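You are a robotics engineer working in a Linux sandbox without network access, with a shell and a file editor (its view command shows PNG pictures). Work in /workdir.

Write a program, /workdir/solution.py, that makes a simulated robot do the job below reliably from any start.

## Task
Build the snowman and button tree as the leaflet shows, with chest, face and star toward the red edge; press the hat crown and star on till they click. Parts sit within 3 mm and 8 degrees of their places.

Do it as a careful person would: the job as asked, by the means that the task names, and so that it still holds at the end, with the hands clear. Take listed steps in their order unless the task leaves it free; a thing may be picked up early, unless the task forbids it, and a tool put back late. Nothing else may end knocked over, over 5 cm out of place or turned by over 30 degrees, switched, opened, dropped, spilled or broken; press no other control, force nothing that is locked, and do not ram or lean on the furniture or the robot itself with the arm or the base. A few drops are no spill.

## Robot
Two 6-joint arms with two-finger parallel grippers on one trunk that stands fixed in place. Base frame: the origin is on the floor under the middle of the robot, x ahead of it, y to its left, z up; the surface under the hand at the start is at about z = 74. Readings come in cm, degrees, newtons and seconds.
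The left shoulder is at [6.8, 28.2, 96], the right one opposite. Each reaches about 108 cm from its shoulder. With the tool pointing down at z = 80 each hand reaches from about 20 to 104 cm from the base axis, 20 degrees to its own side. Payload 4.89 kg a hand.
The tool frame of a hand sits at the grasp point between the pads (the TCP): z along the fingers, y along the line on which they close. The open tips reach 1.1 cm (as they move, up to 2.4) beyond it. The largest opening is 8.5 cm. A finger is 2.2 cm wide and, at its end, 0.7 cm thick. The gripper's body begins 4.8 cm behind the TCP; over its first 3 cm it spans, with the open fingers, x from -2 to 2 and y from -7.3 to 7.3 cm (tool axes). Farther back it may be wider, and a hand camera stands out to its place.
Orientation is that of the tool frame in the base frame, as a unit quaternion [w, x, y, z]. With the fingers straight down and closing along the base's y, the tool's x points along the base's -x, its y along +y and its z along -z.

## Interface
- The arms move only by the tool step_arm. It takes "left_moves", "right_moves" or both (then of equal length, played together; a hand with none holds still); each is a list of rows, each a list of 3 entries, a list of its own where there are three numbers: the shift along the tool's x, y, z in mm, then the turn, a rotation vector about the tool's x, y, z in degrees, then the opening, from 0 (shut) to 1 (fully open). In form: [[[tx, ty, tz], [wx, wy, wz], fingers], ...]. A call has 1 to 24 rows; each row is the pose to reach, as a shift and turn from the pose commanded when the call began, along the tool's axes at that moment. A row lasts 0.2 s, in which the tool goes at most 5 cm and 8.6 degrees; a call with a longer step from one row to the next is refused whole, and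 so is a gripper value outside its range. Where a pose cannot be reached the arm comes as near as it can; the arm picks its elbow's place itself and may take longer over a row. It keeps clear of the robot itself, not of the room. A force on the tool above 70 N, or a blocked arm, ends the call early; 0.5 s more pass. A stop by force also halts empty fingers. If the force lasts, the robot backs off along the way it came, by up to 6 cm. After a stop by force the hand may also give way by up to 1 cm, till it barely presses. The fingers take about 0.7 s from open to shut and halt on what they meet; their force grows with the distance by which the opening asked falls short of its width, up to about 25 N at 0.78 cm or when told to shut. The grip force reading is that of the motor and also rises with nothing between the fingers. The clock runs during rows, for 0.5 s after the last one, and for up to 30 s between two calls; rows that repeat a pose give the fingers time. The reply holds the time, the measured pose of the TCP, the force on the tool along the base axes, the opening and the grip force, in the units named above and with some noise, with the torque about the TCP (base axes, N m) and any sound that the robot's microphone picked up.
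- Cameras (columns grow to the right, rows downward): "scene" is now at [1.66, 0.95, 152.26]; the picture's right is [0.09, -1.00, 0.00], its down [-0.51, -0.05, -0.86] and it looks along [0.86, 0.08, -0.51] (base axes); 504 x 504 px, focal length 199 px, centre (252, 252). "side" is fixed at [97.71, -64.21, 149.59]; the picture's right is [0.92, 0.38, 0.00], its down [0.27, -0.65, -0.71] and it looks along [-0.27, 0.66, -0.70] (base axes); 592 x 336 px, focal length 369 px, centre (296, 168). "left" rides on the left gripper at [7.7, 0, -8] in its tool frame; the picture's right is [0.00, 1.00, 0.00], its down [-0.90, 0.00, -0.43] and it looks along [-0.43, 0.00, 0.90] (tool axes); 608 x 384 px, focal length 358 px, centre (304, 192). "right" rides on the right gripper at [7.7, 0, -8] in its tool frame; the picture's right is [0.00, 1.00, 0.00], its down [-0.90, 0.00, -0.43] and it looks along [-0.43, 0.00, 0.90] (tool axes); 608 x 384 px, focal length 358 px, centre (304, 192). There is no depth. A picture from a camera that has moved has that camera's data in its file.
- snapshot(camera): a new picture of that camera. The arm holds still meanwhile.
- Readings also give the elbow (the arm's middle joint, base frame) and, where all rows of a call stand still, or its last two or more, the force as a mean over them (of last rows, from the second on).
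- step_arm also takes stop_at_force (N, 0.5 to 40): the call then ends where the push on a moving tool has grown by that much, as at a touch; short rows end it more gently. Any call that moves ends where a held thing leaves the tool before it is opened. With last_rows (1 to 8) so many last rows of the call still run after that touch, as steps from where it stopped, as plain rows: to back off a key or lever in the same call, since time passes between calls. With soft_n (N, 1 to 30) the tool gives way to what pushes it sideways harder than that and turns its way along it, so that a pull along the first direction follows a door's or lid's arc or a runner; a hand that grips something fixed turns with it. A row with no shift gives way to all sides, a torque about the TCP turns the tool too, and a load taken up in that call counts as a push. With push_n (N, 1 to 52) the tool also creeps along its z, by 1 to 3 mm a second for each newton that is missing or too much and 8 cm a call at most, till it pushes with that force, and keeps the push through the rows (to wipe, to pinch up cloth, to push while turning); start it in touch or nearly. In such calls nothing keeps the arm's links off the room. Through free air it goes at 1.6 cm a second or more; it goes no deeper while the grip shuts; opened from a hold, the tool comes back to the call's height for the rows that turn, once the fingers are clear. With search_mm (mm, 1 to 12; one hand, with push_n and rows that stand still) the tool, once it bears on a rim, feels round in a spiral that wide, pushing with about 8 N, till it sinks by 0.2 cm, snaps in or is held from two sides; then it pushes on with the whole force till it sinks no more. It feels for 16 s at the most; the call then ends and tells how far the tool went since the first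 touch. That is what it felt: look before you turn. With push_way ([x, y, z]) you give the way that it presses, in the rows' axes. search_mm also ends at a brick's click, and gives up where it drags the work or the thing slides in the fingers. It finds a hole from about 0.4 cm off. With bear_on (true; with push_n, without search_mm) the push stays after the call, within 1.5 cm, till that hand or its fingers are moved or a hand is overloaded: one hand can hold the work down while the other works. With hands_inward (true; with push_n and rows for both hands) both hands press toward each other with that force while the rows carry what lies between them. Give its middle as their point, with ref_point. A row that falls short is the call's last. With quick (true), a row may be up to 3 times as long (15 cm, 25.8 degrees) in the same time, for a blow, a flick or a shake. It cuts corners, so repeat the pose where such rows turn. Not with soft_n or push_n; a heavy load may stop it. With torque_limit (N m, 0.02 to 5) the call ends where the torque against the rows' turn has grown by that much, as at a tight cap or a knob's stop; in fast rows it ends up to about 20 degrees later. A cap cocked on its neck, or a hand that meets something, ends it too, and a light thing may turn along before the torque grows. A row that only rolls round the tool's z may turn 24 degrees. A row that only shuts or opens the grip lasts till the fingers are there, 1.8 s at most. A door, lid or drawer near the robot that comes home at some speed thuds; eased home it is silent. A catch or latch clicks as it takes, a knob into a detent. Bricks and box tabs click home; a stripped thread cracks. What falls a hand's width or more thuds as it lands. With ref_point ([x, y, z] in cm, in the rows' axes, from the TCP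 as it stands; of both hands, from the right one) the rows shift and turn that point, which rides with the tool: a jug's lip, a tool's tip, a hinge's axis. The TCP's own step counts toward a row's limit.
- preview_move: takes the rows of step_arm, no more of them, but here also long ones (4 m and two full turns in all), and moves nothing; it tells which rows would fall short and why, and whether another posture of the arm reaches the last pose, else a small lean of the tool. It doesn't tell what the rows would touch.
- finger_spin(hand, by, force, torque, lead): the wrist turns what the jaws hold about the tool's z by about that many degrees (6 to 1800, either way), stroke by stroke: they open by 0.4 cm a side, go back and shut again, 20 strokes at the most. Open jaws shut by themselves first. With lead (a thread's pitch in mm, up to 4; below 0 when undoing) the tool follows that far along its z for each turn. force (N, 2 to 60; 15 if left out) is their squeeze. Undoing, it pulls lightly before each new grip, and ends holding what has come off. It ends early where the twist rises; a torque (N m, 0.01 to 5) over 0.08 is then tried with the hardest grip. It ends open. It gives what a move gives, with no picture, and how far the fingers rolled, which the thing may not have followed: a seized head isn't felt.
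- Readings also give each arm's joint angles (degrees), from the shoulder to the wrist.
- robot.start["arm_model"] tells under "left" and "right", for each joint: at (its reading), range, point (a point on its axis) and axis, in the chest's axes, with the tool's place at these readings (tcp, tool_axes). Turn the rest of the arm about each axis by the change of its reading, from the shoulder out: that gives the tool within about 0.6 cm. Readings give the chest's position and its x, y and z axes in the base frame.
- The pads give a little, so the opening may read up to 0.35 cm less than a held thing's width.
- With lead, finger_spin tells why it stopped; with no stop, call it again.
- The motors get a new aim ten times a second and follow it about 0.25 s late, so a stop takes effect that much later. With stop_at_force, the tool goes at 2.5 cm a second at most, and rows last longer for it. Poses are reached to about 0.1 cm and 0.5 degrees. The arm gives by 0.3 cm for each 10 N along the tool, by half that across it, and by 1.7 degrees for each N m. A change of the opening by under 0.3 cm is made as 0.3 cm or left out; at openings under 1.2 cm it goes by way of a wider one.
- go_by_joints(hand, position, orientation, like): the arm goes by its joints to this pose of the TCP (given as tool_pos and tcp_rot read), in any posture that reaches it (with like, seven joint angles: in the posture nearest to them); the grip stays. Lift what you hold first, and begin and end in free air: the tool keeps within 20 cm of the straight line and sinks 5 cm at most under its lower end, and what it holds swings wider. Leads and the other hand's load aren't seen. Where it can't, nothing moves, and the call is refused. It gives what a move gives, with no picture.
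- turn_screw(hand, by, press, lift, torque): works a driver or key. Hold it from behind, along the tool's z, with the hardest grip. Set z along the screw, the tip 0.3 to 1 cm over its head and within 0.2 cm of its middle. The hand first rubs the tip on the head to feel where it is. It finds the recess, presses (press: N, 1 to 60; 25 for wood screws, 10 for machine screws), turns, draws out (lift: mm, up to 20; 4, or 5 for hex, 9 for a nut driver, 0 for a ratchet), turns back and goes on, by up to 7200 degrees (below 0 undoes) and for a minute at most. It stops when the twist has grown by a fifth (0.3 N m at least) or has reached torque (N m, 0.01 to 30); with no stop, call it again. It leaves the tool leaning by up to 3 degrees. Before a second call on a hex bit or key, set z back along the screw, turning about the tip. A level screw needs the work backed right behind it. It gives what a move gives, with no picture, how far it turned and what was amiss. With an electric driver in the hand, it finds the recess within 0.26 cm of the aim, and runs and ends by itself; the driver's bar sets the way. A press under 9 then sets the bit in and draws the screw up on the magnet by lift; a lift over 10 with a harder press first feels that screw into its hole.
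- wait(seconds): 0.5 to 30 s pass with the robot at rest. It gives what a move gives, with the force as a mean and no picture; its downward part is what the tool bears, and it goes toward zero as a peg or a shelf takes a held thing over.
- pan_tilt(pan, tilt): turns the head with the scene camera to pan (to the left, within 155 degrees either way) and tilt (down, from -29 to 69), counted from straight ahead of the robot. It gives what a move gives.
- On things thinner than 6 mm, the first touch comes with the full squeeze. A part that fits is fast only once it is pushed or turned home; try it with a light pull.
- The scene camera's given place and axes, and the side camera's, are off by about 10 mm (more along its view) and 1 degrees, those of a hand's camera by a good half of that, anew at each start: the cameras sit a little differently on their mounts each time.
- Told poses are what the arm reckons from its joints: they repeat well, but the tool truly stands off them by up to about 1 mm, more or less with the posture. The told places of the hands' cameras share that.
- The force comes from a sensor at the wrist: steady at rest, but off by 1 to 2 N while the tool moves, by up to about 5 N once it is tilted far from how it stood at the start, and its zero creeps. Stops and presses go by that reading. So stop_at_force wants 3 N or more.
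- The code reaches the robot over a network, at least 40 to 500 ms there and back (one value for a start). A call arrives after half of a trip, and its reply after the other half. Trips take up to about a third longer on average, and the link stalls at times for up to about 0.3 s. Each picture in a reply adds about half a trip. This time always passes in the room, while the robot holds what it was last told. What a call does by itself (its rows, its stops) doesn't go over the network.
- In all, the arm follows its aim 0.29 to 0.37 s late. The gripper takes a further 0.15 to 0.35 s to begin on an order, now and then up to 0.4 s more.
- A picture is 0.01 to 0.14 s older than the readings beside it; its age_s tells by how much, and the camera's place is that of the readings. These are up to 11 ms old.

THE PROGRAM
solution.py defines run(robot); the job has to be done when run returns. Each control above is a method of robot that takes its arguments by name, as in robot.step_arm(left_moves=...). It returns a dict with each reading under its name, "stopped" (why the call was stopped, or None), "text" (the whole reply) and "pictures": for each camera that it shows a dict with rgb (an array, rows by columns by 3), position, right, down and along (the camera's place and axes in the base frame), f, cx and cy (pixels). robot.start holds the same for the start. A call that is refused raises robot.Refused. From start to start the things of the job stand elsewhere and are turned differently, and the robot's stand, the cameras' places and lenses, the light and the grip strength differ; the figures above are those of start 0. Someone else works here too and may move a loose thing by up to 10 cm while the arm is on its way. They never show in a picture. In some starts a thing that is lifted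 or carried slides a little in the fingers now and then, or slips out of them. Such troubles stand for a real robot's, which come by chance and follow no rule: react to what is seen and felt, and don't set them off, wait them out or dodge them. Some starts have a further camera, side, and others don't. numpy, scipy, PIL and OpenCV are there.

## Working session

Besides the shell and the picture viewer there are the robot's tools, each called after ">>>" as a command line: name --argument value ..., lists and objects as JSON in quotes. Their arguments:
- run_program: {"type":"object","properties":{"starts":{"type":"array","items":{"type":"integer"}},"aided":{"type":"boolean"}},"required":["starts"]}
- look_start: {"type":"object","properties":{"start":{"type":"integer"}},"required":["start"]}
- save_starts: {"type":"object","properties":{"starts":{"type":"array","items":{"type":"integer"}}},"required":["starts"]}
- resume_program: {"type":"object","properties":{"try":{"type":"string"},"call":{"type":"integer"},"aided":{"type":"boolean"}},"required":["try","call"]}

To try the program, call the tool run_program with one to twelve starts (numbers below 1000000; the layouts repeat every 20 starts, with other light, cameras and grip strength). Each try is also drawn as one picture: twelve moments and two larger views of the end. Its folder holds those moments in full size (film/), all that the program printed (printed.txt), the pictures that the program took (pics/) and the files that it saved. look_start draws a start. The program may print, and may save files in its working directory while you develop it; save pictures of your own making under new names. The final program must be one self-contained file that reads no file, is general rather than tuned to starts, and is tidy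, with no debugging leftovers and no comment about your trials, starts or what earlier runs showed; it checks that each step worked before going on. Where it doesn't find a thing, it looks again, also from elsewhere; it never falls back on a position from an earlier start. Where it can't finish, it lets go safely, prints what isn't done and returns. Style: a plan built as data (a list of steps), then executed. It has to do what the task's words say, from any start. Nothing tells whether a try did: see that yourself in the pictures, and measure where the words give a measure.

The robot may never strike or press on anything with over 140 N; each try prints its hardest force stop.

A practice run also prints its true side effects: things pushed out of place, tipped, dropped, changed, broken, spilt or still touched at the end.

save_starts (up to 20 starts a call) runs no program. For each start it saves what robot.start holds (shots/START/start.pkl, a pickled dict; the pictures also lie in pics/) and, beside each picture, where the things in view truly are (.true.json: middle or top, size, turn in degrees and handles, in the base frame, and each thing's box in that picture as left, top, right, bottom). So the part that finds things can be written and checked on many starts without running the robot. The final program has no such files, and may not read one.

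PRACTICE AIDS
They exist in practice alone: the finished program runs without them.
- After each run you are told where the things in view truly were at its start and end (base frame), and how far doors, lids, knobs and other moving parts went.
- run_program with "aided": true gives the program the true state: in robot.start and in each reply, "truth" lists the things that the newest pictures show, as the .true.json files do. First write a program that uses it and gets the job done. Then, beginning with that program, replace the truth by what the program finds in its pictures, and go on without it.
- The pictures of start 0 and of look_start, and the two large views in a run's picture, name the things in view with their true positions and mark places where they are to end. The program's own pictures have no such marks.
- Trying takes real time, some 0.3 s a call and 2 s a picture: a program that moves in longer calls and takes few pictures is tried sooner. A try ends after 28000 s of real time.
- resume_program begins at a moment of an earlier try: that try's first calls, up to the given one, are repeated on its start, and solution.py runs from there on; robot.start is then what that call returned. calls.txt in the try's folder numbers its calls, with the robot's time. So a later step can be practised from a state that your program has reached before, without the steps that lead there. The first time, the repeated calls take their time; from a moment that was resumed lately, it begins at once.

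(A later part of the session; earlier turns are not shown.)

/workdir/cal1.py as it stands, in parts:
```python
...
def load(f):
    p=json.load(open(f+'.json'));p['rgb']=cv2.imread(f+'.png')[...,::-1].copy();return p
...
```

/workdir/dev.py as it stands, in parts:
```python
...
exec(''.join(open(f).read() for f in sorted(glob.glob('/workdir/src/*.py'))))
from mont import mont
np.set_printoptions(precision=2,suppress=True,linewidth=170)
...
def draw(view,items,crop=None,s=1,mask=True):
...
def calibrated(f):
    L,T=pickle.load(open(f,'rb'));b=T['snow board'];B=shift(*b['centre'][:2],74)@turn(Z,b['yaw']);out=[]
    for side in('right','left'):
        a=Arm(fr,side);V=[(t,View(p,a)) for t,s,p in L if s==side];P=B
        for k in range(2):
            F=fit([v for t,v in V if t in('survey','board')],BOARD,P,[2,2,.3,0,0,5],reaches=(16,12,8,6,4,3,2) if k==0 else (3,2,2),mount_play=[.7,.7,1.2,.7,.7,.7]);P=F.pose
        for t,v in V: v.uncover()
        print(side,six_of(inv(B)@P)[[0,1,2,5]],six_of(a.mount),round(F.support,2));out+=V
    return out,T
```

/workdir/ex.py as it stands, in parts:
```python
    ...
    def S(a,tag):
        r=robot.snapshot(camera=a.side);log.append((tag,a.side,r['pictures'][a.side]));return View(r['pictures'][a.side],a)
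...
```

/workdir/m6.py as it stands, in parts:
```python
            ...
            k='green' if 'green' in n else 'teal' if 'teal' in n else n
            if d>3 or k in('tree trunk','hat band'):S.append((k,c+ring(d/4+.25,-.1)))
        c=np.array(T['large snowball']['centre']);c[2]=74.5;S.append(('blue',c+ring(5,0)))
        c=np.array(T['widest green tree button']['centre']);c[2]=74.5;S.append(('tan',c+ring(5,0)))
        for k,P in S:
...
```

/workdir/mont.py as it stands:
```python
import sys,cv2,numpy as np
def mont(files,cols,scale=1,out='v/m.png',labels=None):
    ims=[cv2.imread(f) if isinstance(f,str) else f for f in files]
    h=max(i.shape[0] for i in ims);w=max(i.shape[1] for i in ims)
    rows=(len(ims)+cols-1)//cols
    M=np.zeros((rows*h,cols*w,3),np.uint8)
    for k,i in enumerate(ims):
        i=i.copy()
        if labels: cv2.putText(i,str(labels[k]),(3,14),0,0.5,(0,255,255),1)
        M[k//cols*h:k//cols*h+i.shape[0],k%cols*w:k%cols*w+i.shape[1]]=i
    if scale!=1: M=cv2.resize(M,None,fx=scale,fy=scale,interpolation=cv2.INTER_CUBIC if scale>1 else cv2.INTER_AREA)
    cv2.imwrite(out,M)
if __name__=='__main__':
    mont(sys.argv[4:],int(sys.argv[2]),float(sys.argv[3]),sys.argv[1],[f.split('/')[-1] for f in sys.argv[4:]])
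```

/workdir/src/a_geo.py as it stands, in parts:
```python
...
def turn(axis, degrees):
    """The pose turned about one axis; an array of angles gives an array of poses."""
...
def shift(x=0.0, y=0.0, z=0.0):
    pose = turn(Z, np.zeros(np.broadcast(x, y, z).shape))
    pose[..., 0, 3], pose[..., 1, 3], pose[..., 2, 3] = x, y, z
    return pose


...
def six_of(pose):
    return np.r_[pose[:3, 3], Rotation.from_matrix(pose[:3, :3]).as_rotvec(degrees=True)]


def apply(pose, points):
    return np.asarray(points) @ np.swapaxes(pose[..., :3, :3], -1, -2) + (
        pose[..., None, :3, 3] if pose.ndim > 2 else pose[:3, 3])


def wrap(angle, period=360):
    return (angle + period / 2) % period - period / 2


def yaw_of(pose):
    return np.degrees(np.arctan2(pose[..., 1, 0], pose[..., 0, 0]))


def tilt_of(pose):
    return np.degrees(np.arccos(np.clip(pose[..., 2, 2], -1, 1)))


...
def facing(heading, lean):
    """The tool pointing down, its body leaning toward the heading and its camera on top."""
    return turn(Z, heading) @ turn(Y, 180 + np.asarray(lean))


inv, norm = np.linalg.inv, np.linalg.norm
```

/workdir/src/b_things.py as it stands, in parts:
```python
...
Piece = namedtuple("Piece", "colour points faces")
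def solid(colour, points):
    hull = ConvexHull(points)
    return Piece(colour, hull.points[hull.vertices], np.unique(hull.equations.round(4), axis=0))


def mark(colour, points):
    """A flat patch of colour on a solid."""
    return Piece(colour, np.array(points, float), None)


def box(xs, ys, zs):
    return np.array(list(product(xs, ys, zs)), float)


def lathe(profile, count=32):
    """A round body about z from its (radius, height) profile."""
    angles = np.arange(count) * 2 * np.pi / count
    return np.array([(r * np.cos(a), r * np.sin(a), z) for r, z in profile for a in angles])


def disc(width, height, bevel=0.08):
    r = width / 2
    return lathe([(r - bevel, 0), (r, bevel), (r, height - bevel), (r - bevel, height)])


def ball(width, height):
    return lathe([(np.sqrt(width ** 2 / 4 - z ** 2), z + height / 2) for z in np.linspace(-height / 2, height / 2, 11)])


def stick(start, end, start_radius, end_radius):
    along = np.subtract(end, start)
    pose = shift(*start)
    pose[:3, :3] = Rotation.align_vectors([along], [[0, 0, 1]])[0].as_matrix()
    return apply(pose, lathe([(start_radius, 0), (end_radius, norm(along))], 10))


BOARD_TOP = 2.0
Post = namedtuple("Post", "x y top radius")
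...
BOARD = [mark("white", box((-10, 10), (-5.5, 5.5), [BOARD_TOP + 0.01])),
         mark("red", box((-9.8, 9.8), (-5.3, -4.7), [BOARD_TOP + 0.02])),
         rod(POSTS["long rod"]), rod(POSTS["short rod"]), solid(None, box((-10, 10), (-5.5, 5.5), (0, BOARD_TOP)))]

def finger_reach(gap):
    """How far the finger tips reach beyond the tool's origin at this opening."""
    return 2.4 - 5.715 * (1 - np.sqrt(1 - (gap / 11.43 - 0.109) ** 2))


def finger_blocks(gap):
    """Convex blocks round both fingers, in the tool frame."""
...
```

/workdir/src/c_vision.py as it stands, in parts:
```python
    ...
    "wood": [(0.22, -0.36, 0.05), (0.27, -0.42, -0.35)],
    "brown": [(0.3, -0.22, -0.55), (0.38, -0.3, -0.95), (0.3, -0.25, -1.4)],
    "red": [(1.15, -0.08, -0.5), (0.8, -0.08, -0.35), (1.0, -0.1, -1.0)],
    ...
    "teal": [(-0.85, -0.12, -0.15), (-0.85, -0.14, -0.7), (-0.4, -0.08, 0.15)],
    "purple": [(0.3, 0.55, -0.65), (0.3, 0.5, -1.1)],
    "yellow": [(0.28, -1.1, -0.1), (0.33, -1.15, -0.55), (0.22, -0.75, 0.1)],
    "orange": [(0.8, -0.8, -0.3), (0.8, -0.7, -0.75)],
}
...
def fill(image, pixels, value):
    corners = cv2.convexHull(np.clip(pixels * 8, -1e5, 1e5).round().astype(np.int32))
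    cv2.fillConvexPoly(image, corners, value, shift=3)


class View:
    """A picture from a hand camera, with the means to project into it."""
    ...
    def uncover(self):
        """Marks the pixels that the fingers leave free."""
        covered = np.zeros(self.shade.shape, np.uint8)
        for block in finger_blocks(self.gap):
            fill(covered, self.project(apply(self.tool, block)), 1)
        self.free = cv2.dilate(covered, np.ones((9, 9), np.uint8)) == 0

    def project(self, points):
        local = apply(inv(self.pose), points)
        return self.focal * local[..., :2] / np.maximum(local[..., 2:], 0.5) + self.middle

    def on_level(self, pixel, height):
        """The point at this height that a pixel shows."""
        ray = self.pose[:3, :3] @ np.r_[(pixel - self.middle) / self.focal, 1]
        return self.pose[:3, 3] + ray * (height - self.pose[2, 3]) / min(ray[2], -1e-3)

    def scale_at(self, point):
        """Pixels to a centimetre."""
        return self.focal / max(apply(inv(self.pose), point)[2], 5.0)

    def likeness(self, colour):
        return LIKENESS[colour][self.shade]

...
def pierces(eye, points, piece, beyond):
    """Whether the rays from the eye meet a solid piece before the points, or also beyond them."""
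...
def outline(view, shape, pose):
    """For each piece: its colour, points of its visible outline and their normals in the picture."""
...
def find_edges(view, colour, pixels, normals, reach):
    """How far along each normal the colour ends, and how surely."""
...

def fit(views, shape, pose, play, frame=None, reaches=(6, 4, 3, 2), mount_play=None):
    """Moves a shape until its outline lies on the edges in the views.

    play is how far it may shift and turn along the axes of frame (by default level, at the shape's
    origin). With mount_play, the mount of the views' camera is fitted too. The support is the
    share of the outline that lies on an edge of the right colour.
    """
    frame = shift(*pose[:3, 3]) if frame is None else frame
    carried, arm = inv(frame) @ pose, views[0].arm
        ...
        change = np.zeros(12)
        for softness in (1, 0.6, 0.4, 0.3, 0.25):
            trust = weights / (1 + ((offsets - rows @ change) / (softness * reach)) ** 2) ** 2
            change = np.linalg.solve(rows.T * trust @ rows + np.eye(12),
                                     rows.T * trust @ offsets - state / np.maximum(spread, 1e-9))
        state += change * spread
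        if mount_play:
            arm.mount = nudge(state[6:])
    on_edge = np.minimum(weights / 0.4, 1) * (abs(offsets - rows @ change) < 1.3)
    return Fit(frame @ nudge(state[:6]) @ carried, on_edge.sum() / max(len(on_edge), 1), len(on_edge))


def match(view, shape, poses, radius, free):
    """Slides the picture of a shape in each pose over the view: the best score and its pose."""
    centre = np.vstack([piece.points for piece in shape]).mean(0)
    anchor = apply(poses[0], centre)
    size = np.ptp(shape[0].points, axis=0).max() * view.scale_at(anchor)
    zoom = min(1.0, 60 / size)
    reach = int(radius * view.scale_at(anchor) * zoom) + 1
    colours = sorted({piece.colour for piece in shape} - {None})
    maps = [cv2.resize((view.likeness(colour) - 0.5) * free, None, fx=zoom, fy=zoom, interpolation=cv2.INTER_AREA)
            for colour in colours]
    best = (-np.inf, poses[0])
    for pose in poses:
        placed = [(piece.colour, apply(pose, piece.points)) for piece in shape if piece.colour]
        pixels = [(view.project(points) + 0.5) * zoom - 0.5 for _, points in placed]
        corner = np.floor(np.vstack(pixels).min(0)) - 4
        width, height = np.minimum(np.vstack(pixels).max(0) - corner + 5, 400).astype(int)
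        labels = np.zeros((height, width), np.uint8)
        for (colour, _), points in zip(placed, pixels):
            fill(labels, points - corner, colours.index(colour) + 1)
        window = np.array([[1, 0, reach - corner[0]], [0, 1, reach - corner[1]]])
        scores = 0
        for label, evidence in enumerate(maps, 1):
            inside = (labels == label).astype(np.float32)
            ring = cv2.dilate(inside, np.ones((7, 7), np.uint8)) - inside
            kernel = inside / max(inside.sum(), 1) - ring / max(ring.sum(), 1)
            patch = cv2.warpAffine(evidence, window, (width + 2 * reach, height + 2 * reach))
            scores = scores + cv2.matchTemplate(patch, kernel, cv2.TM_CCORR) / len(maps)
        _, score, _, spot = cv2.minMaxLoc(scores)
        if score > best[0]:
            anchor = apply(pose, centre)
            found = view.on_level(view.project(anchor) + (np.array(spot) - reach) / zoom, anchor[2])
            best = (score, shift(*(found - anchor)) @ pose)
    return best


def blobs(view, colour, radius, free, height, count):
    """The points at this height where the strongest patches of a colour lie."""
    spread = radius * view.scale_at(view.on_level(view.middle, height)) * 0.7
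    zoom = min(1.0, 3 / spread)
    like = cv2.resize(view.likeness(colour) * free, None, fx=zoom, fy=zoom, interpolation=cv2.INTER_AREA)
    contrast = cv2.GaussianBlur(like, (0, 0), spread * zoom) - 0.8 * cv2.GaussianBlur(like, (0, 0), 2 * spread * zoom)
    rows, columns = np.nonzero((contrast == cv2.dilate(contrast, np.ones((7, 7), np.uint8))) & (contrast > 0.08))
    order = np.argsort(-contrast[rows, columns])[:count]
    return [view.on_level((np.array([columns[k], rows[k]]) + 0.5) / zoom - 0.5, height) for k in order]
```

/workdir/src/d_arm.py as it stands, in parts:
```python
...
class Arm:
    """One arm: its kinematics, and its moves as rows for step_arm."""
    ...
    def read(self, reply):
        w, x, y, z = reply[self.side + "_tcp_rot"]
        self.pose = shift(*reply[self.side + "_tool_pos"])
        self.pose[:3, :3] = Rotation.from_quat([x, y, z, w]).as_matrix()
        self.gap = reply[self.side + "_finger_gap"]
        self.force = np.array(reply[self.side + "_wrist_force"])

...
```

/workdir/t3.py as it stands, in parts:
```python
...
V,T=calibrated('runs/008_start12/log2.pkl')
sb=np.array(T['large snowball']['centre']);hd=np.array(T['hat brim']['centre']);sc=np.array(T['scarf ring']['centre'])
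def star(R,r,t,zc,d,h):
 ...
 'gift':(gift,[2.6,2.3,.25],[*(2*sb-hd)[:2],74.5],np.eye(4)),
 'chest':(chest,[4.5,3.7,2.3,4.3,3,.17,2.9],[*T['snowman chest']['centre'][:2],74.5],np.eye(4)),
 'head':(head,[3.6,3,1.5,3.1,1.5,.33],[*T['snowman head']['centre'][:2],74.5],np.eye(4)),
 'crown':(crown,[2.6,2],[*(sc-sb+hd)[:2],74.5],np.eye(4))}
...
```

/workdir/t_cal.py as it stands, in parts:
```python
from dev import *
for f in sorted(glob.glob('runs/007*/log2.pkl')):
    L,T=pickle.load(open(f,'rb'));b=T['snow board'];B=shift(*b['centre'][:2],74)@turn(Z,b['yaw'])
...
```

View /workdir/v/a.png

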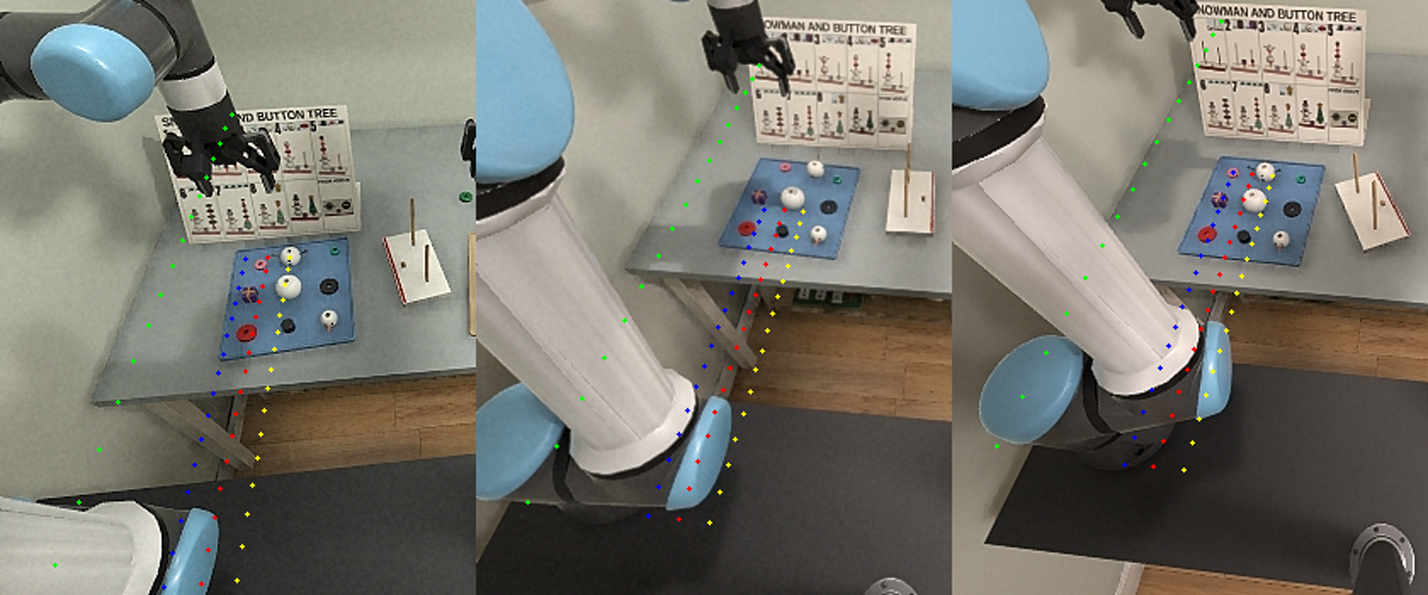

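```bash
cd /workdir/src && python - <<'E'
s=open('b_things.py').read()
i=s.index('BOARD_TOP = 2.0');j=s.index('def finger_reach')
hand=s[j:]
s=s[:i]+hand+'''

def hand_blocks(gap):
    """Convex blocks round the whole gripper with its camera, in the tool frame."""
    camera = [(x, y, z) for x, z in ((6.4, -9.4), (8.6, -8.3), (10, -10.4), (7.6, -11.7)) for y in (-2.1, 2.1)]
    return finger_blocks(gap) + [
        box((-2.2, 2.2), (-3.8, 3.8), (-4.8, -10.3)), lathe([(3.9, -10.3), (4.2, -20)], 12), np.array(camera),
        box((3, 7.6), (-1.5, 1.5), (-11.2, -12.8)), box((-5.7, -2.8), (-2.5, 2.5), (-8.3, -12.1))]


# A grip is a tool pose in the part's frame, the part's width between the pads, and a cost.
Grip = namedtuple("Grip", "tool width cost")
Post = namedtuple("Post", "x y top")
# rests: the ways in which a part can lie, upright first. period: the turn after which it looks the same.
Part = namedtuple("Part", "shape height period rests grips")
Furnishing = namedtuple("Furnishing", "shape bulk yaws margin")

UPRIGHT = np.eye(4)
LEANS = {33: 0.0, 42: 0.4, 22: 0.8, 52: 1.5}
ALL_ROUND = range(0, 360, 10)


def grips_on(width, low, headings=ALL_ROUND, leans=LEANS, rest=UPRIGHT, centre=(0, 0, 0), cost=0.0):
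    """Grips with level jaws on a resting part, the pads' lowest corner this low over the ground.

    The tool leans, so that a rod coming up through the part passes in front of the palm.
    """
    x, y, _ = apply(rest, centre)
    return [Grip(inv(rest) @ shift(x, y, low) @ turn(Z, heading) @ shift(0.15 * np.sign(lean)) @ facing(0, lean)
                 @ shift(1.1 * np.sign(lean), 0, -finger_reach(width)), width, cost + extra)
            for heading in headings for lean, extra in leans.items()]


def ring(colour, width, height, low=0.15):
    return Part([solid(colour, disc(width, height))], height, 0, [UPRIGHT], grips_on(width, low))


def snowball():
    return Part([solid("white", ball(5.4, 4.4))], 4.4, 0, [UPRIGHT], grips_on(5.4, 1.3))


def chest():
    arms = [solid("brown", stick((2 * side, 0, 2.17), (4.25 * side, 0, 3.12), 0.17, 0.17)) for side in (1, -1)]
    button = solid("dark", lathe([(0.13, -0.2), (0.23, 0), (0.13, 0.2)], 8) + [0, -2.06, 2.67])
    grips = [grip for slant in (0, 12, -12, 24, -24)
             for grip in grips_on(4.5, 1.0, (slant, slant + 180), cost=abs(slant) / 60)]
    return Part([solid("white", ball(4.5, 3.7)), *arms, button], 3.7, 360, [UPRIGHT], grips)


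def head():
    nose = solid("orange", stick((0, -1.6, 1.45), (0, -3.25, 1.45), 0.31, 0.06))
    grips = [grip for slant in (0, 12, -12, 24, -24, 36, -36)
             for grip in grips_on(3.6, 0.6, (slant + 90, slant - 90), cost=abs(slant) / 90)]
    return Part([solid("white", ball(3.6, 3.0)), nose], 3.0, 360, [UPRIGHT], grips)


def gift():
    ribbons = [mark("yellow", box((-x, x), (-y, y), [2.42])) for x, y in ((0.22, 1.3), (1.3, 0.22))]
    return Part([solid("purple", box((-1.3, 1.3), (-1.3, 1.3), (0, 2.4))), *ribbons], 2.4, 90, [UPRIGHT],
                grips_on(2.6, 0.5, range(0, 360, 90)))


def star():
    kite = [(0, 0), (-0.55, 0.76), (0, 2.1), (0.55, 0.76)]
    point = np.array([(x, y, z) for x, z in kite for y in (-0.55, 0.55)])
    shape = [solid("yellow", apply(shift(z=2.86) @ turn(Y, 72 * k), point)) for k in range(5)]
    lying = shift(0, 2.6, 0.95) @ turn(X, 95)
    steep = {45: 0.2, 38: 0.4, 55: 0.4, -45: 0.6, -38: 0.6}
    grips = grips_on(1.1, 2.15, (0, 180))
    for rest in (lying, lying @ turn(Z, 180)):
        grips += grips_on(4.0, 0.15, (90, -90), steep, rest, (0, 0, 3.51))
        grips += grips_on(4.96, 0.15, (0, 180), LEANS, rest, (0, 0, 2.48), cost=2)
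    return Part(shape + [solid("yellow", disc(1.8, 1.9))], 4.96, 180, [UPRIGHT, lying], grips)


PARTS = {
    "trunk": ring("brown", 2.2, 2.2, 0.3), "gift": gift(), "snowball": snowball(), "chest": chest(),
    "scarf": ring("red", 4.0, 1.0), "head": head(), "hat brim": ring("dark", 4.2, 0.9),
    "hat band": ring("pink", 2.7, 0.9), "hat crown": ring("dark", 2.6, 2.0, 0.3), "star": star(),
    **{f"{size} {colour} button": ring(colour, width, 1.1)
       for colour, widths in (("green", (5.4, 4.5, 3.6, 2.7)), ("teal", (5.0, 4.0, 3.2, 2.2)))
       for size, width in zip(("widest", "large", "medium", "small"), widths)},
}

# In the board's frame the red edge lies toward -y, and so does the front of every part.
BOARD_TOP, TRAY_FLOOR, TRAY_RIM = 2.0, 0.5, 1.25
POSTS = {"long rod": Post(-5.6, 1.2, 17.2), "short rod": Post(5.6, 1.2, 14.4), "square peg": Post(0, -2.8, 3.3)}


def board():
    slab = box((-10, 10), (-5.5, 5.5), (0, BOARD_TOP))
    rods = [lathe([(0.4, BOARD_TOP), (0.4, top - 0.2), (0.25, top)], 16) + [x, y, 0]
            for x, y, top in (POSTS["long rod"], POSTS["short rod"])]
    x, y, top = POSTS["square peg"]
    shape = [mark("white", box((-10, 10), (-5.5, 5.5), [BOARD_TOP + 0.01])),
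             mark("red", box((-9.8, 9.8), (-5.3, -4.7), [BOARD_TOP + 0.02])),
             *[solid("wood", rod) for rod in rods], solid(None, slab)]
    return Furnishing(shape, [slab, *rods, box((x - 0.45, x + 0.45), (y - 0.45, y + 0.45), (0, top))], (0, 180), 0.2)


def tray(colour):
    xs, ys = (-14.3, 14.3), (-13.3, 13.3)
    rims = [box((x, x - 0.5 * np.sign(x)), ys, [TRAY_RIM]) for x in xs]
    rims += [box(xs, (y, y - 0.5 * np.sign(y)), [TRAY_RIM]) for y in ys]
    return Furnishing([mark(colour, box(xs, ys, [TRAY_RIM]))], [box(xs, ys, [TRAY_FLOOR]), *rims], (0, 180), 0.2)


def leaflet():
    face = apply(turn(Y, -60), box((0, 29.7), (-21, 21), [0]))
    steps = [box((0.577 * z, 30 - 0.577 * z), (-21, 21), [z + 2]) for z in range(0, 26, 2)]
    return Furnishing([mark("white", face)], steps, (-40, 40), 1.5)


FURNISHINGS = {"board": board(), "blue tray": tray("blue"), "tan tray": tray("tan"), "leaflet": leaflet()}
'''
open('b_things.py','w').write(s)

s=open('c_vision.py').read()
s=s.replace('''"brown": [(0.3, -0.22, -0.55), (0.38, -0.3, -0.95), (0.3, -0.25, -1.4)],''','''"brown": [(0.3, -0.22, -0.55), (0.24, -0.15, -0.9), (0.38, -0.3, -0.95), (0.25, -0.2, -1.4)],''')
s=s.replace('''"orange": [(0.8, -0.8, -0.3), (0.8, -0.7, -0.75)],''','''"orange": [(0.58, -0.55, -0.15), (0.62, -0.6, -0.6)],''')
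s=s.replace('''"purple": [(0.3, 0.55, -0.65), (0.3, 0.5, -1.1)],''','''"purple": [(0.25, 0.45, -0.2), (0.3, 0.58, -0.6), (0.3, 0.55, -1.1)],''')
i=s.index('def match(');j=s.index('def blobs(')
s=s[:i]+'''def match(view, shape, poses, radius, free):
    """Slides the picture of a small shape in each pose over the view: the best score and its pose."""
    centre = apply(poses[0], shape[0].points.mean(0))
    scale = view.scale_at(centre)
    extent = max(norm(apply(pose, piece.points) - centre, axis=1).max() for pose in poses[:2] for piece in shape)
    half, reach = int(1.25 * extent * scale) + 5, int(radius * scale) + 1
    corner = np.round(view.project(centre)) - half
    window, size = np.c_[np.eye(2), reach - corner], (2 * (half + reach) + 1,) * 2
    colours = sorted({piece.colour for piece in shape})
    patches = [cv2.warpAffine((view.likeness(colour) - 0.5) * free, window, size) for colour in colours]
    best = (-np.inf, poses[0])
    for pose in poses:
        eye = apply(inv(pose), view.pose[:3, 3])
        behind = pierces(eye, np.array([piece.points.mean(0) for piece in shape]), shape[0], False)
        labels = np.zeros((2 * half + 1,) * 2, np.uint8)
        for k in sorted(range(len(shape)), key=lambda k: 0 if k == 0 else -1 if behind[k] else 1):
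            fill(labels, view.project(apply(pose, shape[k].points)) - corner, colours.index(shape[k].colour) + 1)
        scores = 0
        for label, patch in enumerate(patches, 1):
            inside = (labels == label).astype(np.float32)
            around = cv2.dilate(inside, np.ones((7, 7), np.uint8)) - inside
            kernel = inside / max(inside.sum(), 1) - around / max(around.sum(), 1)
            scores = scores + cv2.matchTemplate(patch, kernel, cv2.TM_CCORR) / len(patches)
        _, score, _, spot = cv2.minMaxLoc(scores)
        if score > best[0]:
            found = view.on_level(view.project(centre) + spot - reach, centre[2])
            best = (score, shift(*(found - centre)) @ pose)
    return best


def scan(views, patch, poses, inset):
    """For each pose of a large four-cornered patch: how much its colour ends along its sides."""
    corners, middle = patch.points[[0, 1, 3, 2]], patch.points.mean(0)
    ends = np.roll(corners, -1, 0)
    points = np.concatenate([corners + (ends - corners) * part for part in np.linspace(0.1, 0.9, 5)])
    outward = np.tile((corners + ends) / 2 - middle, (5, 1))
    outward *= inset / norm(outward, axis=1, keepdims=True)
    inner, outer = apply(poses, points - outward), apply(poses, points + outward)
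    total, count = 0, 0
    for view in views:
        like = np.pad(np.where(view.free, cv2.blur(view.likeness(patch.colour), (5, 5)), np.nan), 1, constant_values=np.nan)
        spots = np.clip(view.project(np.array([inner, outer])) + 1.5, 0, np.subtract(like.shape[::-1], 1)).astype(int)
        contrast = np.subtract(*like[spots[..., 1], spots[..., 0]])
        total, count = total + np.nan_to_num(contrast), count + np.isfinite(contrast)
    return (total / (count + 0.3)).mean(1)


'''+s[j:]
open('c_vision.py','w').write(s)
E
cat > e_scene.py <<'E'

# ---------------------------------------------------------------- the scene

WORK_AREA = np.array([[30.0, -60.0], [120.0, 60.0]])
CELL, MAP_CORNER, MAP_SIZE = 0.2, np.array([0.0, -90.0]), (750, 900)


def grid(xs, ys, z, yaws):
    x, y, yaw = np.array(list(product(xs, ys, yaws))).T
    return shift(x, y, z) @ turn(Z, yaw)


def moved(shape, pose, colour=None):
    """The solids of a shape in another frame; without a colour they only hide things."""
    planes = inv(pose)
    return [Piece(colour, apply(pose, piece.points), piece.faces @ planes) for piece in shape if piece.faces is not None]


class Scene:
    """Where things are believed to be, and how they are found in views."""

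    def __init__(self, table):
        self.table = table
        self.poses = {}
        self.built = {}

    def pose(self, name):
        return self.poses["board"] @ self.built[name] if name in self.built else self.poses[name]

    def parts(self):
        return [name for name in PARTS if name in self.built and "board" in self.poses or name in self.poses]

    def ground(self, point):
        """The height of what a loose part rests on there."""
        for name, rise in (("board", BOARD_TOP), ("blue tray", TRAY_FLOOR), ("tan tray", TRAY_FLOOR)):
            if name in self.poses:
                if np.all(abs(apply(inv(self.poses[name]), point)[:2]) < FURNISHINGS[name].bulk[0].max(0)[:2]):
                    return self.table + rise
        return self.table

    def shape(self, name):
        if name == "board":
            return FURNISHINGS[name].shape + [
                piece for part, pose in self.built.items() for piece in moved(PARTS[part].shape, pose)]
        return (PARTS.get(name) or FURNISHINGS[name]).shape

    def unexplained(self, view, sought):
        """The pixels that show neither the fingers, the leaflet nor a known part other than those sought."""
        covered = np.zeros(view.free.shape, np.uint8)
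        for name in self.parts() + ["leaflet"] * ("leaflet" in self.poses):
            if name not in sought:
                for piece in self.shape(name):
                    fill(covered, view.project(apply(self.pose(name), piece.points)), 1)
        return view.free & (covered == 0)

    def find_furnishing(self, name, views):
        patch, shape, (first, last) = FURNISHINGS[name].shape[0], self.shape(name), FURNISHINGS[name].yaws
        coarse = grid(*[np.arange(*span, 3.0) for span in WORK_AREA.T], self.table, np.arange(first, last, 9))
        scores, fits = scan(views, patch, coarse, 1.8), []
        for _ in range(3):
            rough = coarse[np.argmax(scores)]
            scores[norm(coarse[:, :2, 3] - rough[:2, 3], axis=1) < 5] = -1
            fine = rough @ grid(np.arange(-3, 3.1, 0.6), np.arange(-3, 3.1, 0.6), 0, np.arange(-10, 11, 2))
            pose = fine[np.argmax(scan(views, patch, fine, 0.7))]
            fits += [fit(views, shape, pose @ turn(Z, flip), [2, 2, 0, 0, 0, 5], reaches=(14, 10, 7, 5, 4), slack=5)
                     for flip in ((0, 180) if name == "board" else (0,))]
        best = max(fits, key=lambda found: found.support * found.points)
        DEBUG and print(name, [(round(f.support, 2), f.points) for f in fits])
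        if best.support > 0.5 and best.points > 60:
            self.poses[name] = best.pose

    def resting_poses(self, name, point):
        part = PARTS[name]
        spot = shift(point[0], point[1], self.ground(point))
        poses = []
        for rest in part.rests:
            period = part.period if rest is UPRIGHT else 360
            poses += [spot @ turn(Z, yaw) @ rest for yaw in range(0, max(period, 1), 10)]
        return poses

    def settle(self, name, views, pose):
        """Fits a loose part that rests on the ground."""
        part = PARTS[name]
        centre = apply(pose, (0, 0, part.height / 2))
        lowest = min(apply(pose, piece.points)[:, 2].min() for piece in part.shape)
        rocks = 3 if tilt_of(pose) > 20 else 0
        turns = 8 if part.period or rocks else 0
        pose = shift(z=self.ground(centre) - lowest) @ pose
        return fit(views, part.shape, pose, [1, 1, 0.03, rocks, rocks, turns], shift(*centre), (7, 5, 3, 2))

    def find_parts(self, names, views):
        """Looks all over the views for these parts, and notes those that are clearly there."""
        guesses = []
        for view in views:
            free = self.unexplained(view, names)
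            for name in names:
                part = PARTS[name]
                radius = max(np.ptp(part.shape[0].points[:, 0]) / 2, 1.3)
                for point in blobs(view, part.shape[0].colour, radius, free, self.table + 1.3, 6):
                    if np.all((point[:2] > WORK_AREA[0]) & (point[:2] < WORK_AREA[1])):
                        guesses.append((*match(view, part.shape, self.resting_poses(name, point), 1.5, free), name))
        tried, rated = [], []
        for score, pose, name in sorted(guesses, key=lambda guess: -guess[0]):
            if score > 0.15 and not any(name == other and norm(pose[:2, 3] - at) < 1 for other, at in tried):
                tried.append((name, pose[:2, 3]))
                found = self.settle(name, views, pose)
                rated.append((found.support * found.points / (found.points + 8), score, name, found.pose))
        taken = []
        for support, score, name, pose in sorted(rated, key=lambda rating: -rating[0] - rating[1]):
            centre = apply(pose, (0, 0, PARTS[name].height / 2))
            ok = support > 0.55 and name not in self.poses and all(norm(centre - other) > 1.8 for other in taken)
            DEBUG and DEBUG.append((name, support, score, centre, ok))
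            if ok:
                taken.append(centre)
                self.poses[name] = pose
E
python - <<'E'
s=open('c_vision.py').read()
s=s.replace("reaches=(6, 4, 3, 2), mount_play=None):","reaches=(6, 4, 3, 2), slack=1.3, mount_play=None):").replace("(abs(offsets - rows @ change) < 1.3)","(abs(offsets - rows @ change) < slack)")
open('c_vision.py','w').write(s)
E
cd .. && sed -i 's/^from mont import mont/from mont import mont\nDEBUG=None;BOARD=FURNISHINGS["board"].shape/' dev.py && cat > t5.py <<'E'
from dev import *
import dev
NM={'trunk':'tree trunk','snowball':'large snowball','chest':'snowman chest','scarf':'scarf ring','head':'snowman head','board':'snow board'}
def tn(n): return NM.get(n,n.replace(' button',' tree button'))
ims=[]
for f in sorted(glob.glob('runs/007*/log2.pkl')):
    L,T=pickle.load(open(f,'rb'));A={s:Arm(fr,s) for s in('left','right')};V=[(t,View(p,A[s])) for t,s,p in L]
    sv=[v for t,v in V if t=='survey'];S=Scene(74);dev.DEBUG=[0];t0=time.time()
    for n in FURNISHINGS: S.find_furnishing(n,sv)
    t1=time.time()
    for a in A.values():
        vs=[v for t,v in V if v.arm is a]
        F=fit(vs,BOARD,S.poses['board'],[2,2,.15,0,0,5],reaches=(16,12,8,6,4,3,2,2),mount_play=[.7,.7,1.2,.7,.7,.7])
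        for v in vs:v.uncover()
    for n in S.poses: F=fit([v for t,v in V],S.shape(n),S.poses[n],[2,2,0,0,0,5],reaches=(10,6,4,3));S.poses[n]=F.pose;print(n,F.pose[:2,3],round(yaw_of(F.pose)),round(F.support,2),end='; ')
    t2=time.time();S.find_parts(list(PARTS),sv);print('\n',f,np.round([t1-t0,t2-t1,time.time()-t2],1),'missing',[n for n in PARTS if n not in S.poses])
    print('  errs',[(n,e.round(2)) for n in PARTS if n in S.poses and tn(n) in T and norm(e:=apply(S.poses[n],(0,-.65*(n=='head'),0))[:2]-T[tn(n)]['centre'][:2])>.2],[(n,round(wrap(yaw_of(S.poses[n])-T[tn(n)]['yaw']),1)) for n in('chest','head') if n in S.poses])
    D=dev.DEBUG[1:];print('  low ok',[(d[0],round(d[1],2),round(d[2],2)) for d in D if d[4] and d[1]<.8],'\n  high no',[(d[0],round(d[1],2),round(d[2],2),d[3].round()) for d in D if not d[4] and d[1]>.55])
    ims.append(draw([v for v in sv if v.arm.side=='left'][0],[(S.shape(n),P) for n,P in S.poses.items()],mask=False))
mont(ims[:4],2,1,'v/a.png')
E
python t5.py | sed 's/np.float64//g;s/array//g'
```

```text
board [((0.48), 1270), ((0.78), 1236), ((0.51), 1247), ((0.72), 1227), ((0.6), 464), ((0.51), 600)]
blue tray [((0.86), 273), ((0.65), 241), ((0.65), 248)]
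tan tray [((0.79), 264), ((0.59), 268), ((0.84), 262)]
leaflet [((0.57), 182), ((0.59), 172), ((0.82), 72)]
board [58.67 -1.46] -84 0.98; blue tray [54.43 24.42] 2 0.63; tan tray [ 54.6  -29.08] 0 0.87; leaflet [53.32  7.14] 5 0.29; 
 runs/007_start101/log2.pkl [ 5.3  2.  15.3] missing ['snowball', 'chest', 'hat brim', 'small teal button']
  errs [('large teal button', ([-0.12, -0.25]))] [('head', (-0.7))]
  low ok [('medium green button', (0.78), 0.79), ('large teal button', (0.7), 0.68), ('medium teal button', (0.72), 0.62)] 
  high no [('large teal button', (0.66), 0.41, ([ 45., -21.,  75.])), ('medium green button', (0.58), 0.46, ([ 71., -18.,  75.])), ('large green button', (0.56), 0.38, ([ 55., -29.,  75.])), ('medium teal button', (0.56), 0.31, ([ 44., -21.,  75.])), ('hat crown', (0.56), 0.24, ([32., 17., 75.]))]
board [((0.57), 1254), ((0.9), 1279), ((0.48), 1151), ((0.92), 1281), ((0.43), 895), ((0.4), 868)]
blue tray [((0.91), 319), ((0.56), 243), ((0.66), 313)]
tan tray [((1.0), 229), ((0.73), 244), ((0.57), 296)]
leaflet [((0.56), 171), ((0.41), 186), ((0.49), 39)]
board [75.77 -3.57] -97 0.99; blue tray [69.71 23.09] -1 0.68; tan tray [ 68.78 -30.07] 2 0.77; leaflet [70.61  4.08] 6 0.23; 
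 runs/007_start102/log2.pkl [ 5.5  2.  13.1] missing ['snowball', 'chest', 'small teal button']
  errs [] [('head', (0.2))]
  low ok [('medium green button', (0.78), 0.79), ('large green button', (0.67), 0.81), ('medium teal button', (0.73), 0.64)] 
  high no [('small teal button', (0.56), 0.38, ([ 58., -22.,  75.])), ('star', (0.63), 0.24, ([ 79., -35.,  75.]))]
board [((0.75), 1308), ((0.45), 1371), ((0.53), 786), ((0.49), 681), ((0.38), 368), ((0.38), 370)]
blue tray [((0.9), 251), ((0.59), 325), ((0.63), 211)]
tan tray [((0.32), 273), ((0.64), 143), ((0.5), 224)]
leaflet [((0.61), 47), ((0.43), 202), ((0.62), 51)]
board [73.91  2.36] 133 0.81; blue tray [73.94 30.62] 0 0.66; 
 runs/007_start103/log2.pkl [3.2 0.8 9.4] missing ['trunk', 'chest', 'medium teal button']
  errs [('widest green button', ([ 0.18, -0.53])), ('small green button', ([ 0.09, -0.56])), ('widest teal button', ([ 0.01, -0.2 ])), ('large teal button', ([-0.02, -0.28]))] [('head', (0.3))]
  low ok [('small teal button', (0.78), 0.67), ('widest teal button', (0.57), 0.84), ('widest green button', (0.6), 0.81), ('medium green button', (0.71), 0.69), ('large teal button', (0.56), 0.78), ('small green button', (0.63), 0.65), ('hat band', (0.59), 0.68), ('star', (0.71), 0.57), ('hat crown', (0.67), 0.54), ('snowball', (0.76), 0.43), ('large green button', (0.8), 0.26), ('head', (0.74), 0.29)] 
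  high no [('widest teal button', (0.61), 0.47, ([ 72., -28.,  75.])), ('small green button', (0.58), 0.45, ([ 95., -10.,  75.])), ('widest teal button', (0.57), 0.31, ([ 72., -28.,  75.])), ('medium green button', (0.58), 0.25, ([103., -23.,  75.]))]
board [((0.55), 1160), ((0.77), 1291), ((0.44), 812), ((0.43), 743), ((0.43), 766), ((0.44), 883)]
blue tray [((0.94), 281), ((0.63), 249), ((0.39), 293)]
tan tray [((0.96), 243), ((0.58), 273), ((0.73), 227)]
leaflet [((0.35), 220), ((0.89), 126), ((0.47), 179)]
board [59.27 -4.79] -168 0.97; blue tray [54.78 22.98] 4 0.58; tan tray [ 52.72 -30.07] 172 0.9; leaflet [72.17 29.15] 1 0.63; 
 runs/007_start104/log2.pkl [ 3.4  1.2 10.3] missing []
  errs [('snowball', ([-0.17,  0.13]))] [('chest', (-100.2)), ('head', (0.2))]
  low ok [('star', (0.75), 0.72), ('small green button', (0.78), 0.66), ('large teal button', (0.7), 0.65), ('medium teal button', (0.55), 0.64), ('chest', (0.59), 0.36)] 
  high no [('large teal button', (0.62), 0.45, ([ 45., -21.,  75.]))]
board [((0.51), 1291), ((0.88), 1318), ((0.56), 392), ((0.48), 497), ((0.47), 301), ((0.49), 298)]
blue tray [((0.91), 245), ((0.67), 228), ((0.52), 252)]
tan tray [((0.96), 300), ((0.67), 308), ((0.57), 252)]
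leaflet [((0.41), 233), ((0.4), 197), ((0.52), 93)]
board [62.38  3.4 ] -51 0.99; blue tray [64.09 31.36] -3 0.58; tan tray [ 64.3  -24.04] 0 0.82; 
 runs/007_start105/log2.pkl [ 3.1  1.2 11. ] missing []
  errs [] [('chest', (89.9)), ('head', (0.6))]
  low ok [('chest', (0.62), 0.37)] 
  high no [('small teal button', (0.57), 0.37, ([ 54., -16.,  75.])), ('small green button', (0.56), 0.19, ([ 65., -32.,  75.])), ('large green button', (0.56), 0.16, ([ 55., -16.,  75.]))]
board [((0.68), 1311), ((0.47), 1206), ((0.39), 1314), ((0.4), 1221), ((0.44), 487), ((0.46), 453)]
blue tray [((0.9), 283), ((0.62), 262), ((0.54), 326)]
tan tray [((0.94), 319), ((0.6), 298), ((0.69), 260)]
leaflet [((0.95), 72), ((0.4), 209), ((0.36), 164)]
board [59.54  3.43] 63 0.95; blue tray [59.4  29.24] 0 0.52; tan tray [ 58.83 -24.61] -2 0.72; 
 runs/007_start106/log2.pkl [ 3.4  1.1 11. ] missing []
  errs [] [('chest', (0.1)), ('head', (0.1))]
  low ok [('hat band', (0.76), 0.81)] 
  high no [('medium teal button', (0.64), 0.46, ([ 49., -33.,  75.])), ('medium green button', (0.56), 0.5, ([ 76., -16.,  75.])), ('small teal button', (0.59), 0.45, ([ 59., -34.,  75.])), ('small green button', (0.56), 0.47, ([ 69., -25.,  75.])), ('large green button', (0.57), 0.43, ([ 59., -25.,  75.])), ('small green button', (0.56), 0.43, ([ 76., -17.,  75.])), ('small teal button', (0.57), 0.37, ([ 49., -16.,  75.])), ('small green button', (0.6), 0.29, ([ 76., -16.,  75.])), ('medium green button', (0.62), 0.19, ([ 50., -33.,  75.])), ('snowball', (0.6), 0.18, ([60., 30., 77.])), ('small teal button', (0.58), 0.17, ([ 50., -25.,  75.]))]
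board [((0.54), 1332), ((0.76), 1419), ((0.44), 1308), ((0.45), 1373), ((0.28), 826), ((0.28), 795)]
blue tray [((0.94), 285), ((0.54), 330), ((0.65), 247)]
tan tray [((0.95), 326), ((0.7), 296), ((0.57), 431)]
leaflet [((0.53), 198), ((0.41), 189), ((0.45), 235)]
board [66.66  2.11] -91 0.99; blue tray [59.53 29.69] 174 0.56; tan tray [ 59.75 -24.06] 0 0.87; 
 runs/007_start107/log2.pkl [ 3.6  1.1 11.2] missing []
  errs [] [('chest', (-0.0)), ('head', (-0.6))]
  low ok [('star', (0.73), 0.74), ('medium teal button', (0.74), 0.67)] 
  high no [('medium green button', (0.61), 0.51, ([ 85., -13.,  75.])), ('medium teal button', (0.56), 0.48, ([ 50., -33.,  75.]))]
```

```bash
cd /workdir && cat > t6.py <<'E'
from dev import *
ims=[]
for st,k in((101,6),(102,6),(104,6),(105,8)):
    L,T=pickle.load(open(f'runs/007_start{st}/log2.pkl','rb'));A={s:Arm(fr,s) for s in('left','right')};V=[View(p,A[s]) for t,s,p in L]
    v=V[k];ims.append(draw(v,[],mask=False));ims.append((np.dstack([v.likeness('grey')*.6,v.likeness('white'),v.likeness('brown')+v.likeness('white')])*255).clip(0,255).astype(np.uint8))
mont(ims,2,.9,'v/a.png')
E
python t6.py
```

```text
(no output)
```

View /workdir/v/a.png

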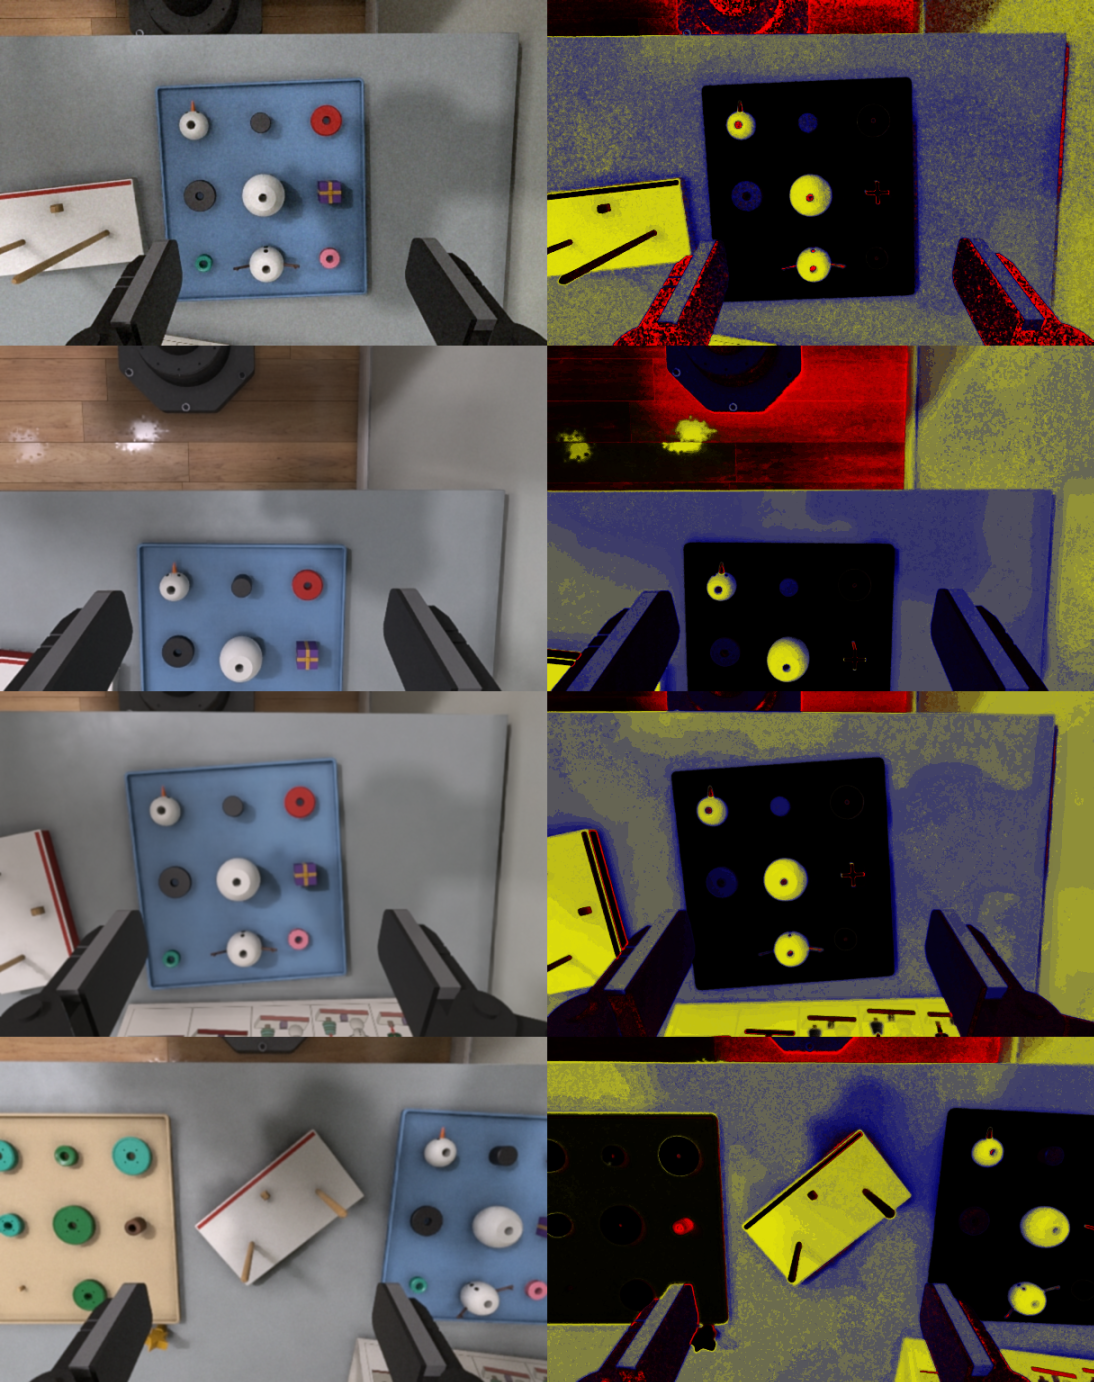

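```bash
cd /workdir && cat > t7.py <<'E'
from dev import *
V,T=calibrated('runs/007_start104/log2.pkl');V=[v for t,v in V]
ims=[]
Lf=FURNISHINGS['leaflet'].shape
P=shift(72.17,29.15,74)@turn(Z,1)
F=fit(V,Lf,P,[2,2,0,0,10,5],reaches=(14,10,6,4,3));print(F,six_of(F.pose));P=F.pose
for k in(1,2,3,4,6,7): ims.append(draw(V[k],[(Lf,P),(FURNISHINGS['blue tray'].shape,shift(54.78,23.3,74)@turn(Z,4)),(FURNISHINGS['tan tray'].shape,shift(52.7,-30.1,74)@turn(Z,-8))],mask=False))
mont(ims,2,1,'v/a.png')
for n,P in(('blue tray',shift(54.8,23.4,74)@turn(Z,4)),('tan tray',shift(52.6,-30.2,74)@turn(Z,-8))):
  for z in(1.25,.6,0):
    pc=FURNISHINGS[n].shape[0];pc=pc._replace(points=pc.points*[1,1,0]+[0,0,z]);O={}
    for v in V:
        for c,p,nr in outline(v,[pc],P):
            u=v.project(apply(P,p));o,w=find_edges(v,c,u,nr,8)
            for a,b,q in zip(u+nr*o[:,None],w,p):
                if b>.4:
                    x=apply(inv(P),v.on_level(a,74+z));k=(0,q[0]>0) if abs(q[0])>14.29 else (1,q[1]>0);O.setdefault(k,[]).append(x[k[0]])
    print(n,z,[np.percentile(O[k],[15,50,85]) for k in sorted(O)])
E
python t7.py | sed 's/np.float64//g;s/array//g'
```

```text
right [ 0.11 -0.04 -0.04  0.56] [ 1.08 -0.18  0.48  0.04  0.18 -0.26] 0.98
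left [ 0.16 -0.02 -0.1   0.46] [ 0.25  0.55 -0.18 -0.44  0.73  0.05] 0.97
Fit(pose=([[ 1.  , -0.02, -0.03, 72.23],
       [ 0.02,  1.  , -0.  , 29.01],
       [ 0.03, -0.  ,  1.  , 74.  ],
       [ 0.  ,  0.  ,  0.  ,  1.  ]]), support=(0.6169349135945759), points=211) [72.23 29.01 74.   -0.01 -1.7   1.04]
blue tray 1.25 [([-14.67, -14.62, -14.35]), ([14.  , 14.24, 14.29]), ([-13.88, -13.7 , -13.35]), ([13.48, 13.52, 13.56])]
blue tray 0.6 [([-14.83, -14.8 , -14.75]), ([14.3 , 14.51, 14.6 ]), ([-13.63, -13.53, -13.33]), ([13.65, 13.72, 14.12])]
blue tray 0 [([-15.16, -14.94, -14.89]), ([14.31, 14.74, 15.19]), ([-13.42, -13.3 , -13.21]), ([13.77, 13.83, 14.23])]
tan tray 1.25 [([-14.56, -14.49, -14.33]), ([14.33, 14.4 , 14.48]), ([-13.58, -13.53, -13.44]), ([13.37, 13.44, 13.53])]
tan tray 0.6 [([-14.73, -14.59, -14.11]), ([14.47, 14.66, 14.77]), ([-13.9 , -13.78, -13.7 ]), ([13.03, 13.23, 13.52])]
tan tray 0 [([-14.82, -14.58, -14.47]), ([14.47, 14.94, 15.14]), ([-14.05, -13.16, -13.08]), ([12.78, 13.04, 13.56])]
```

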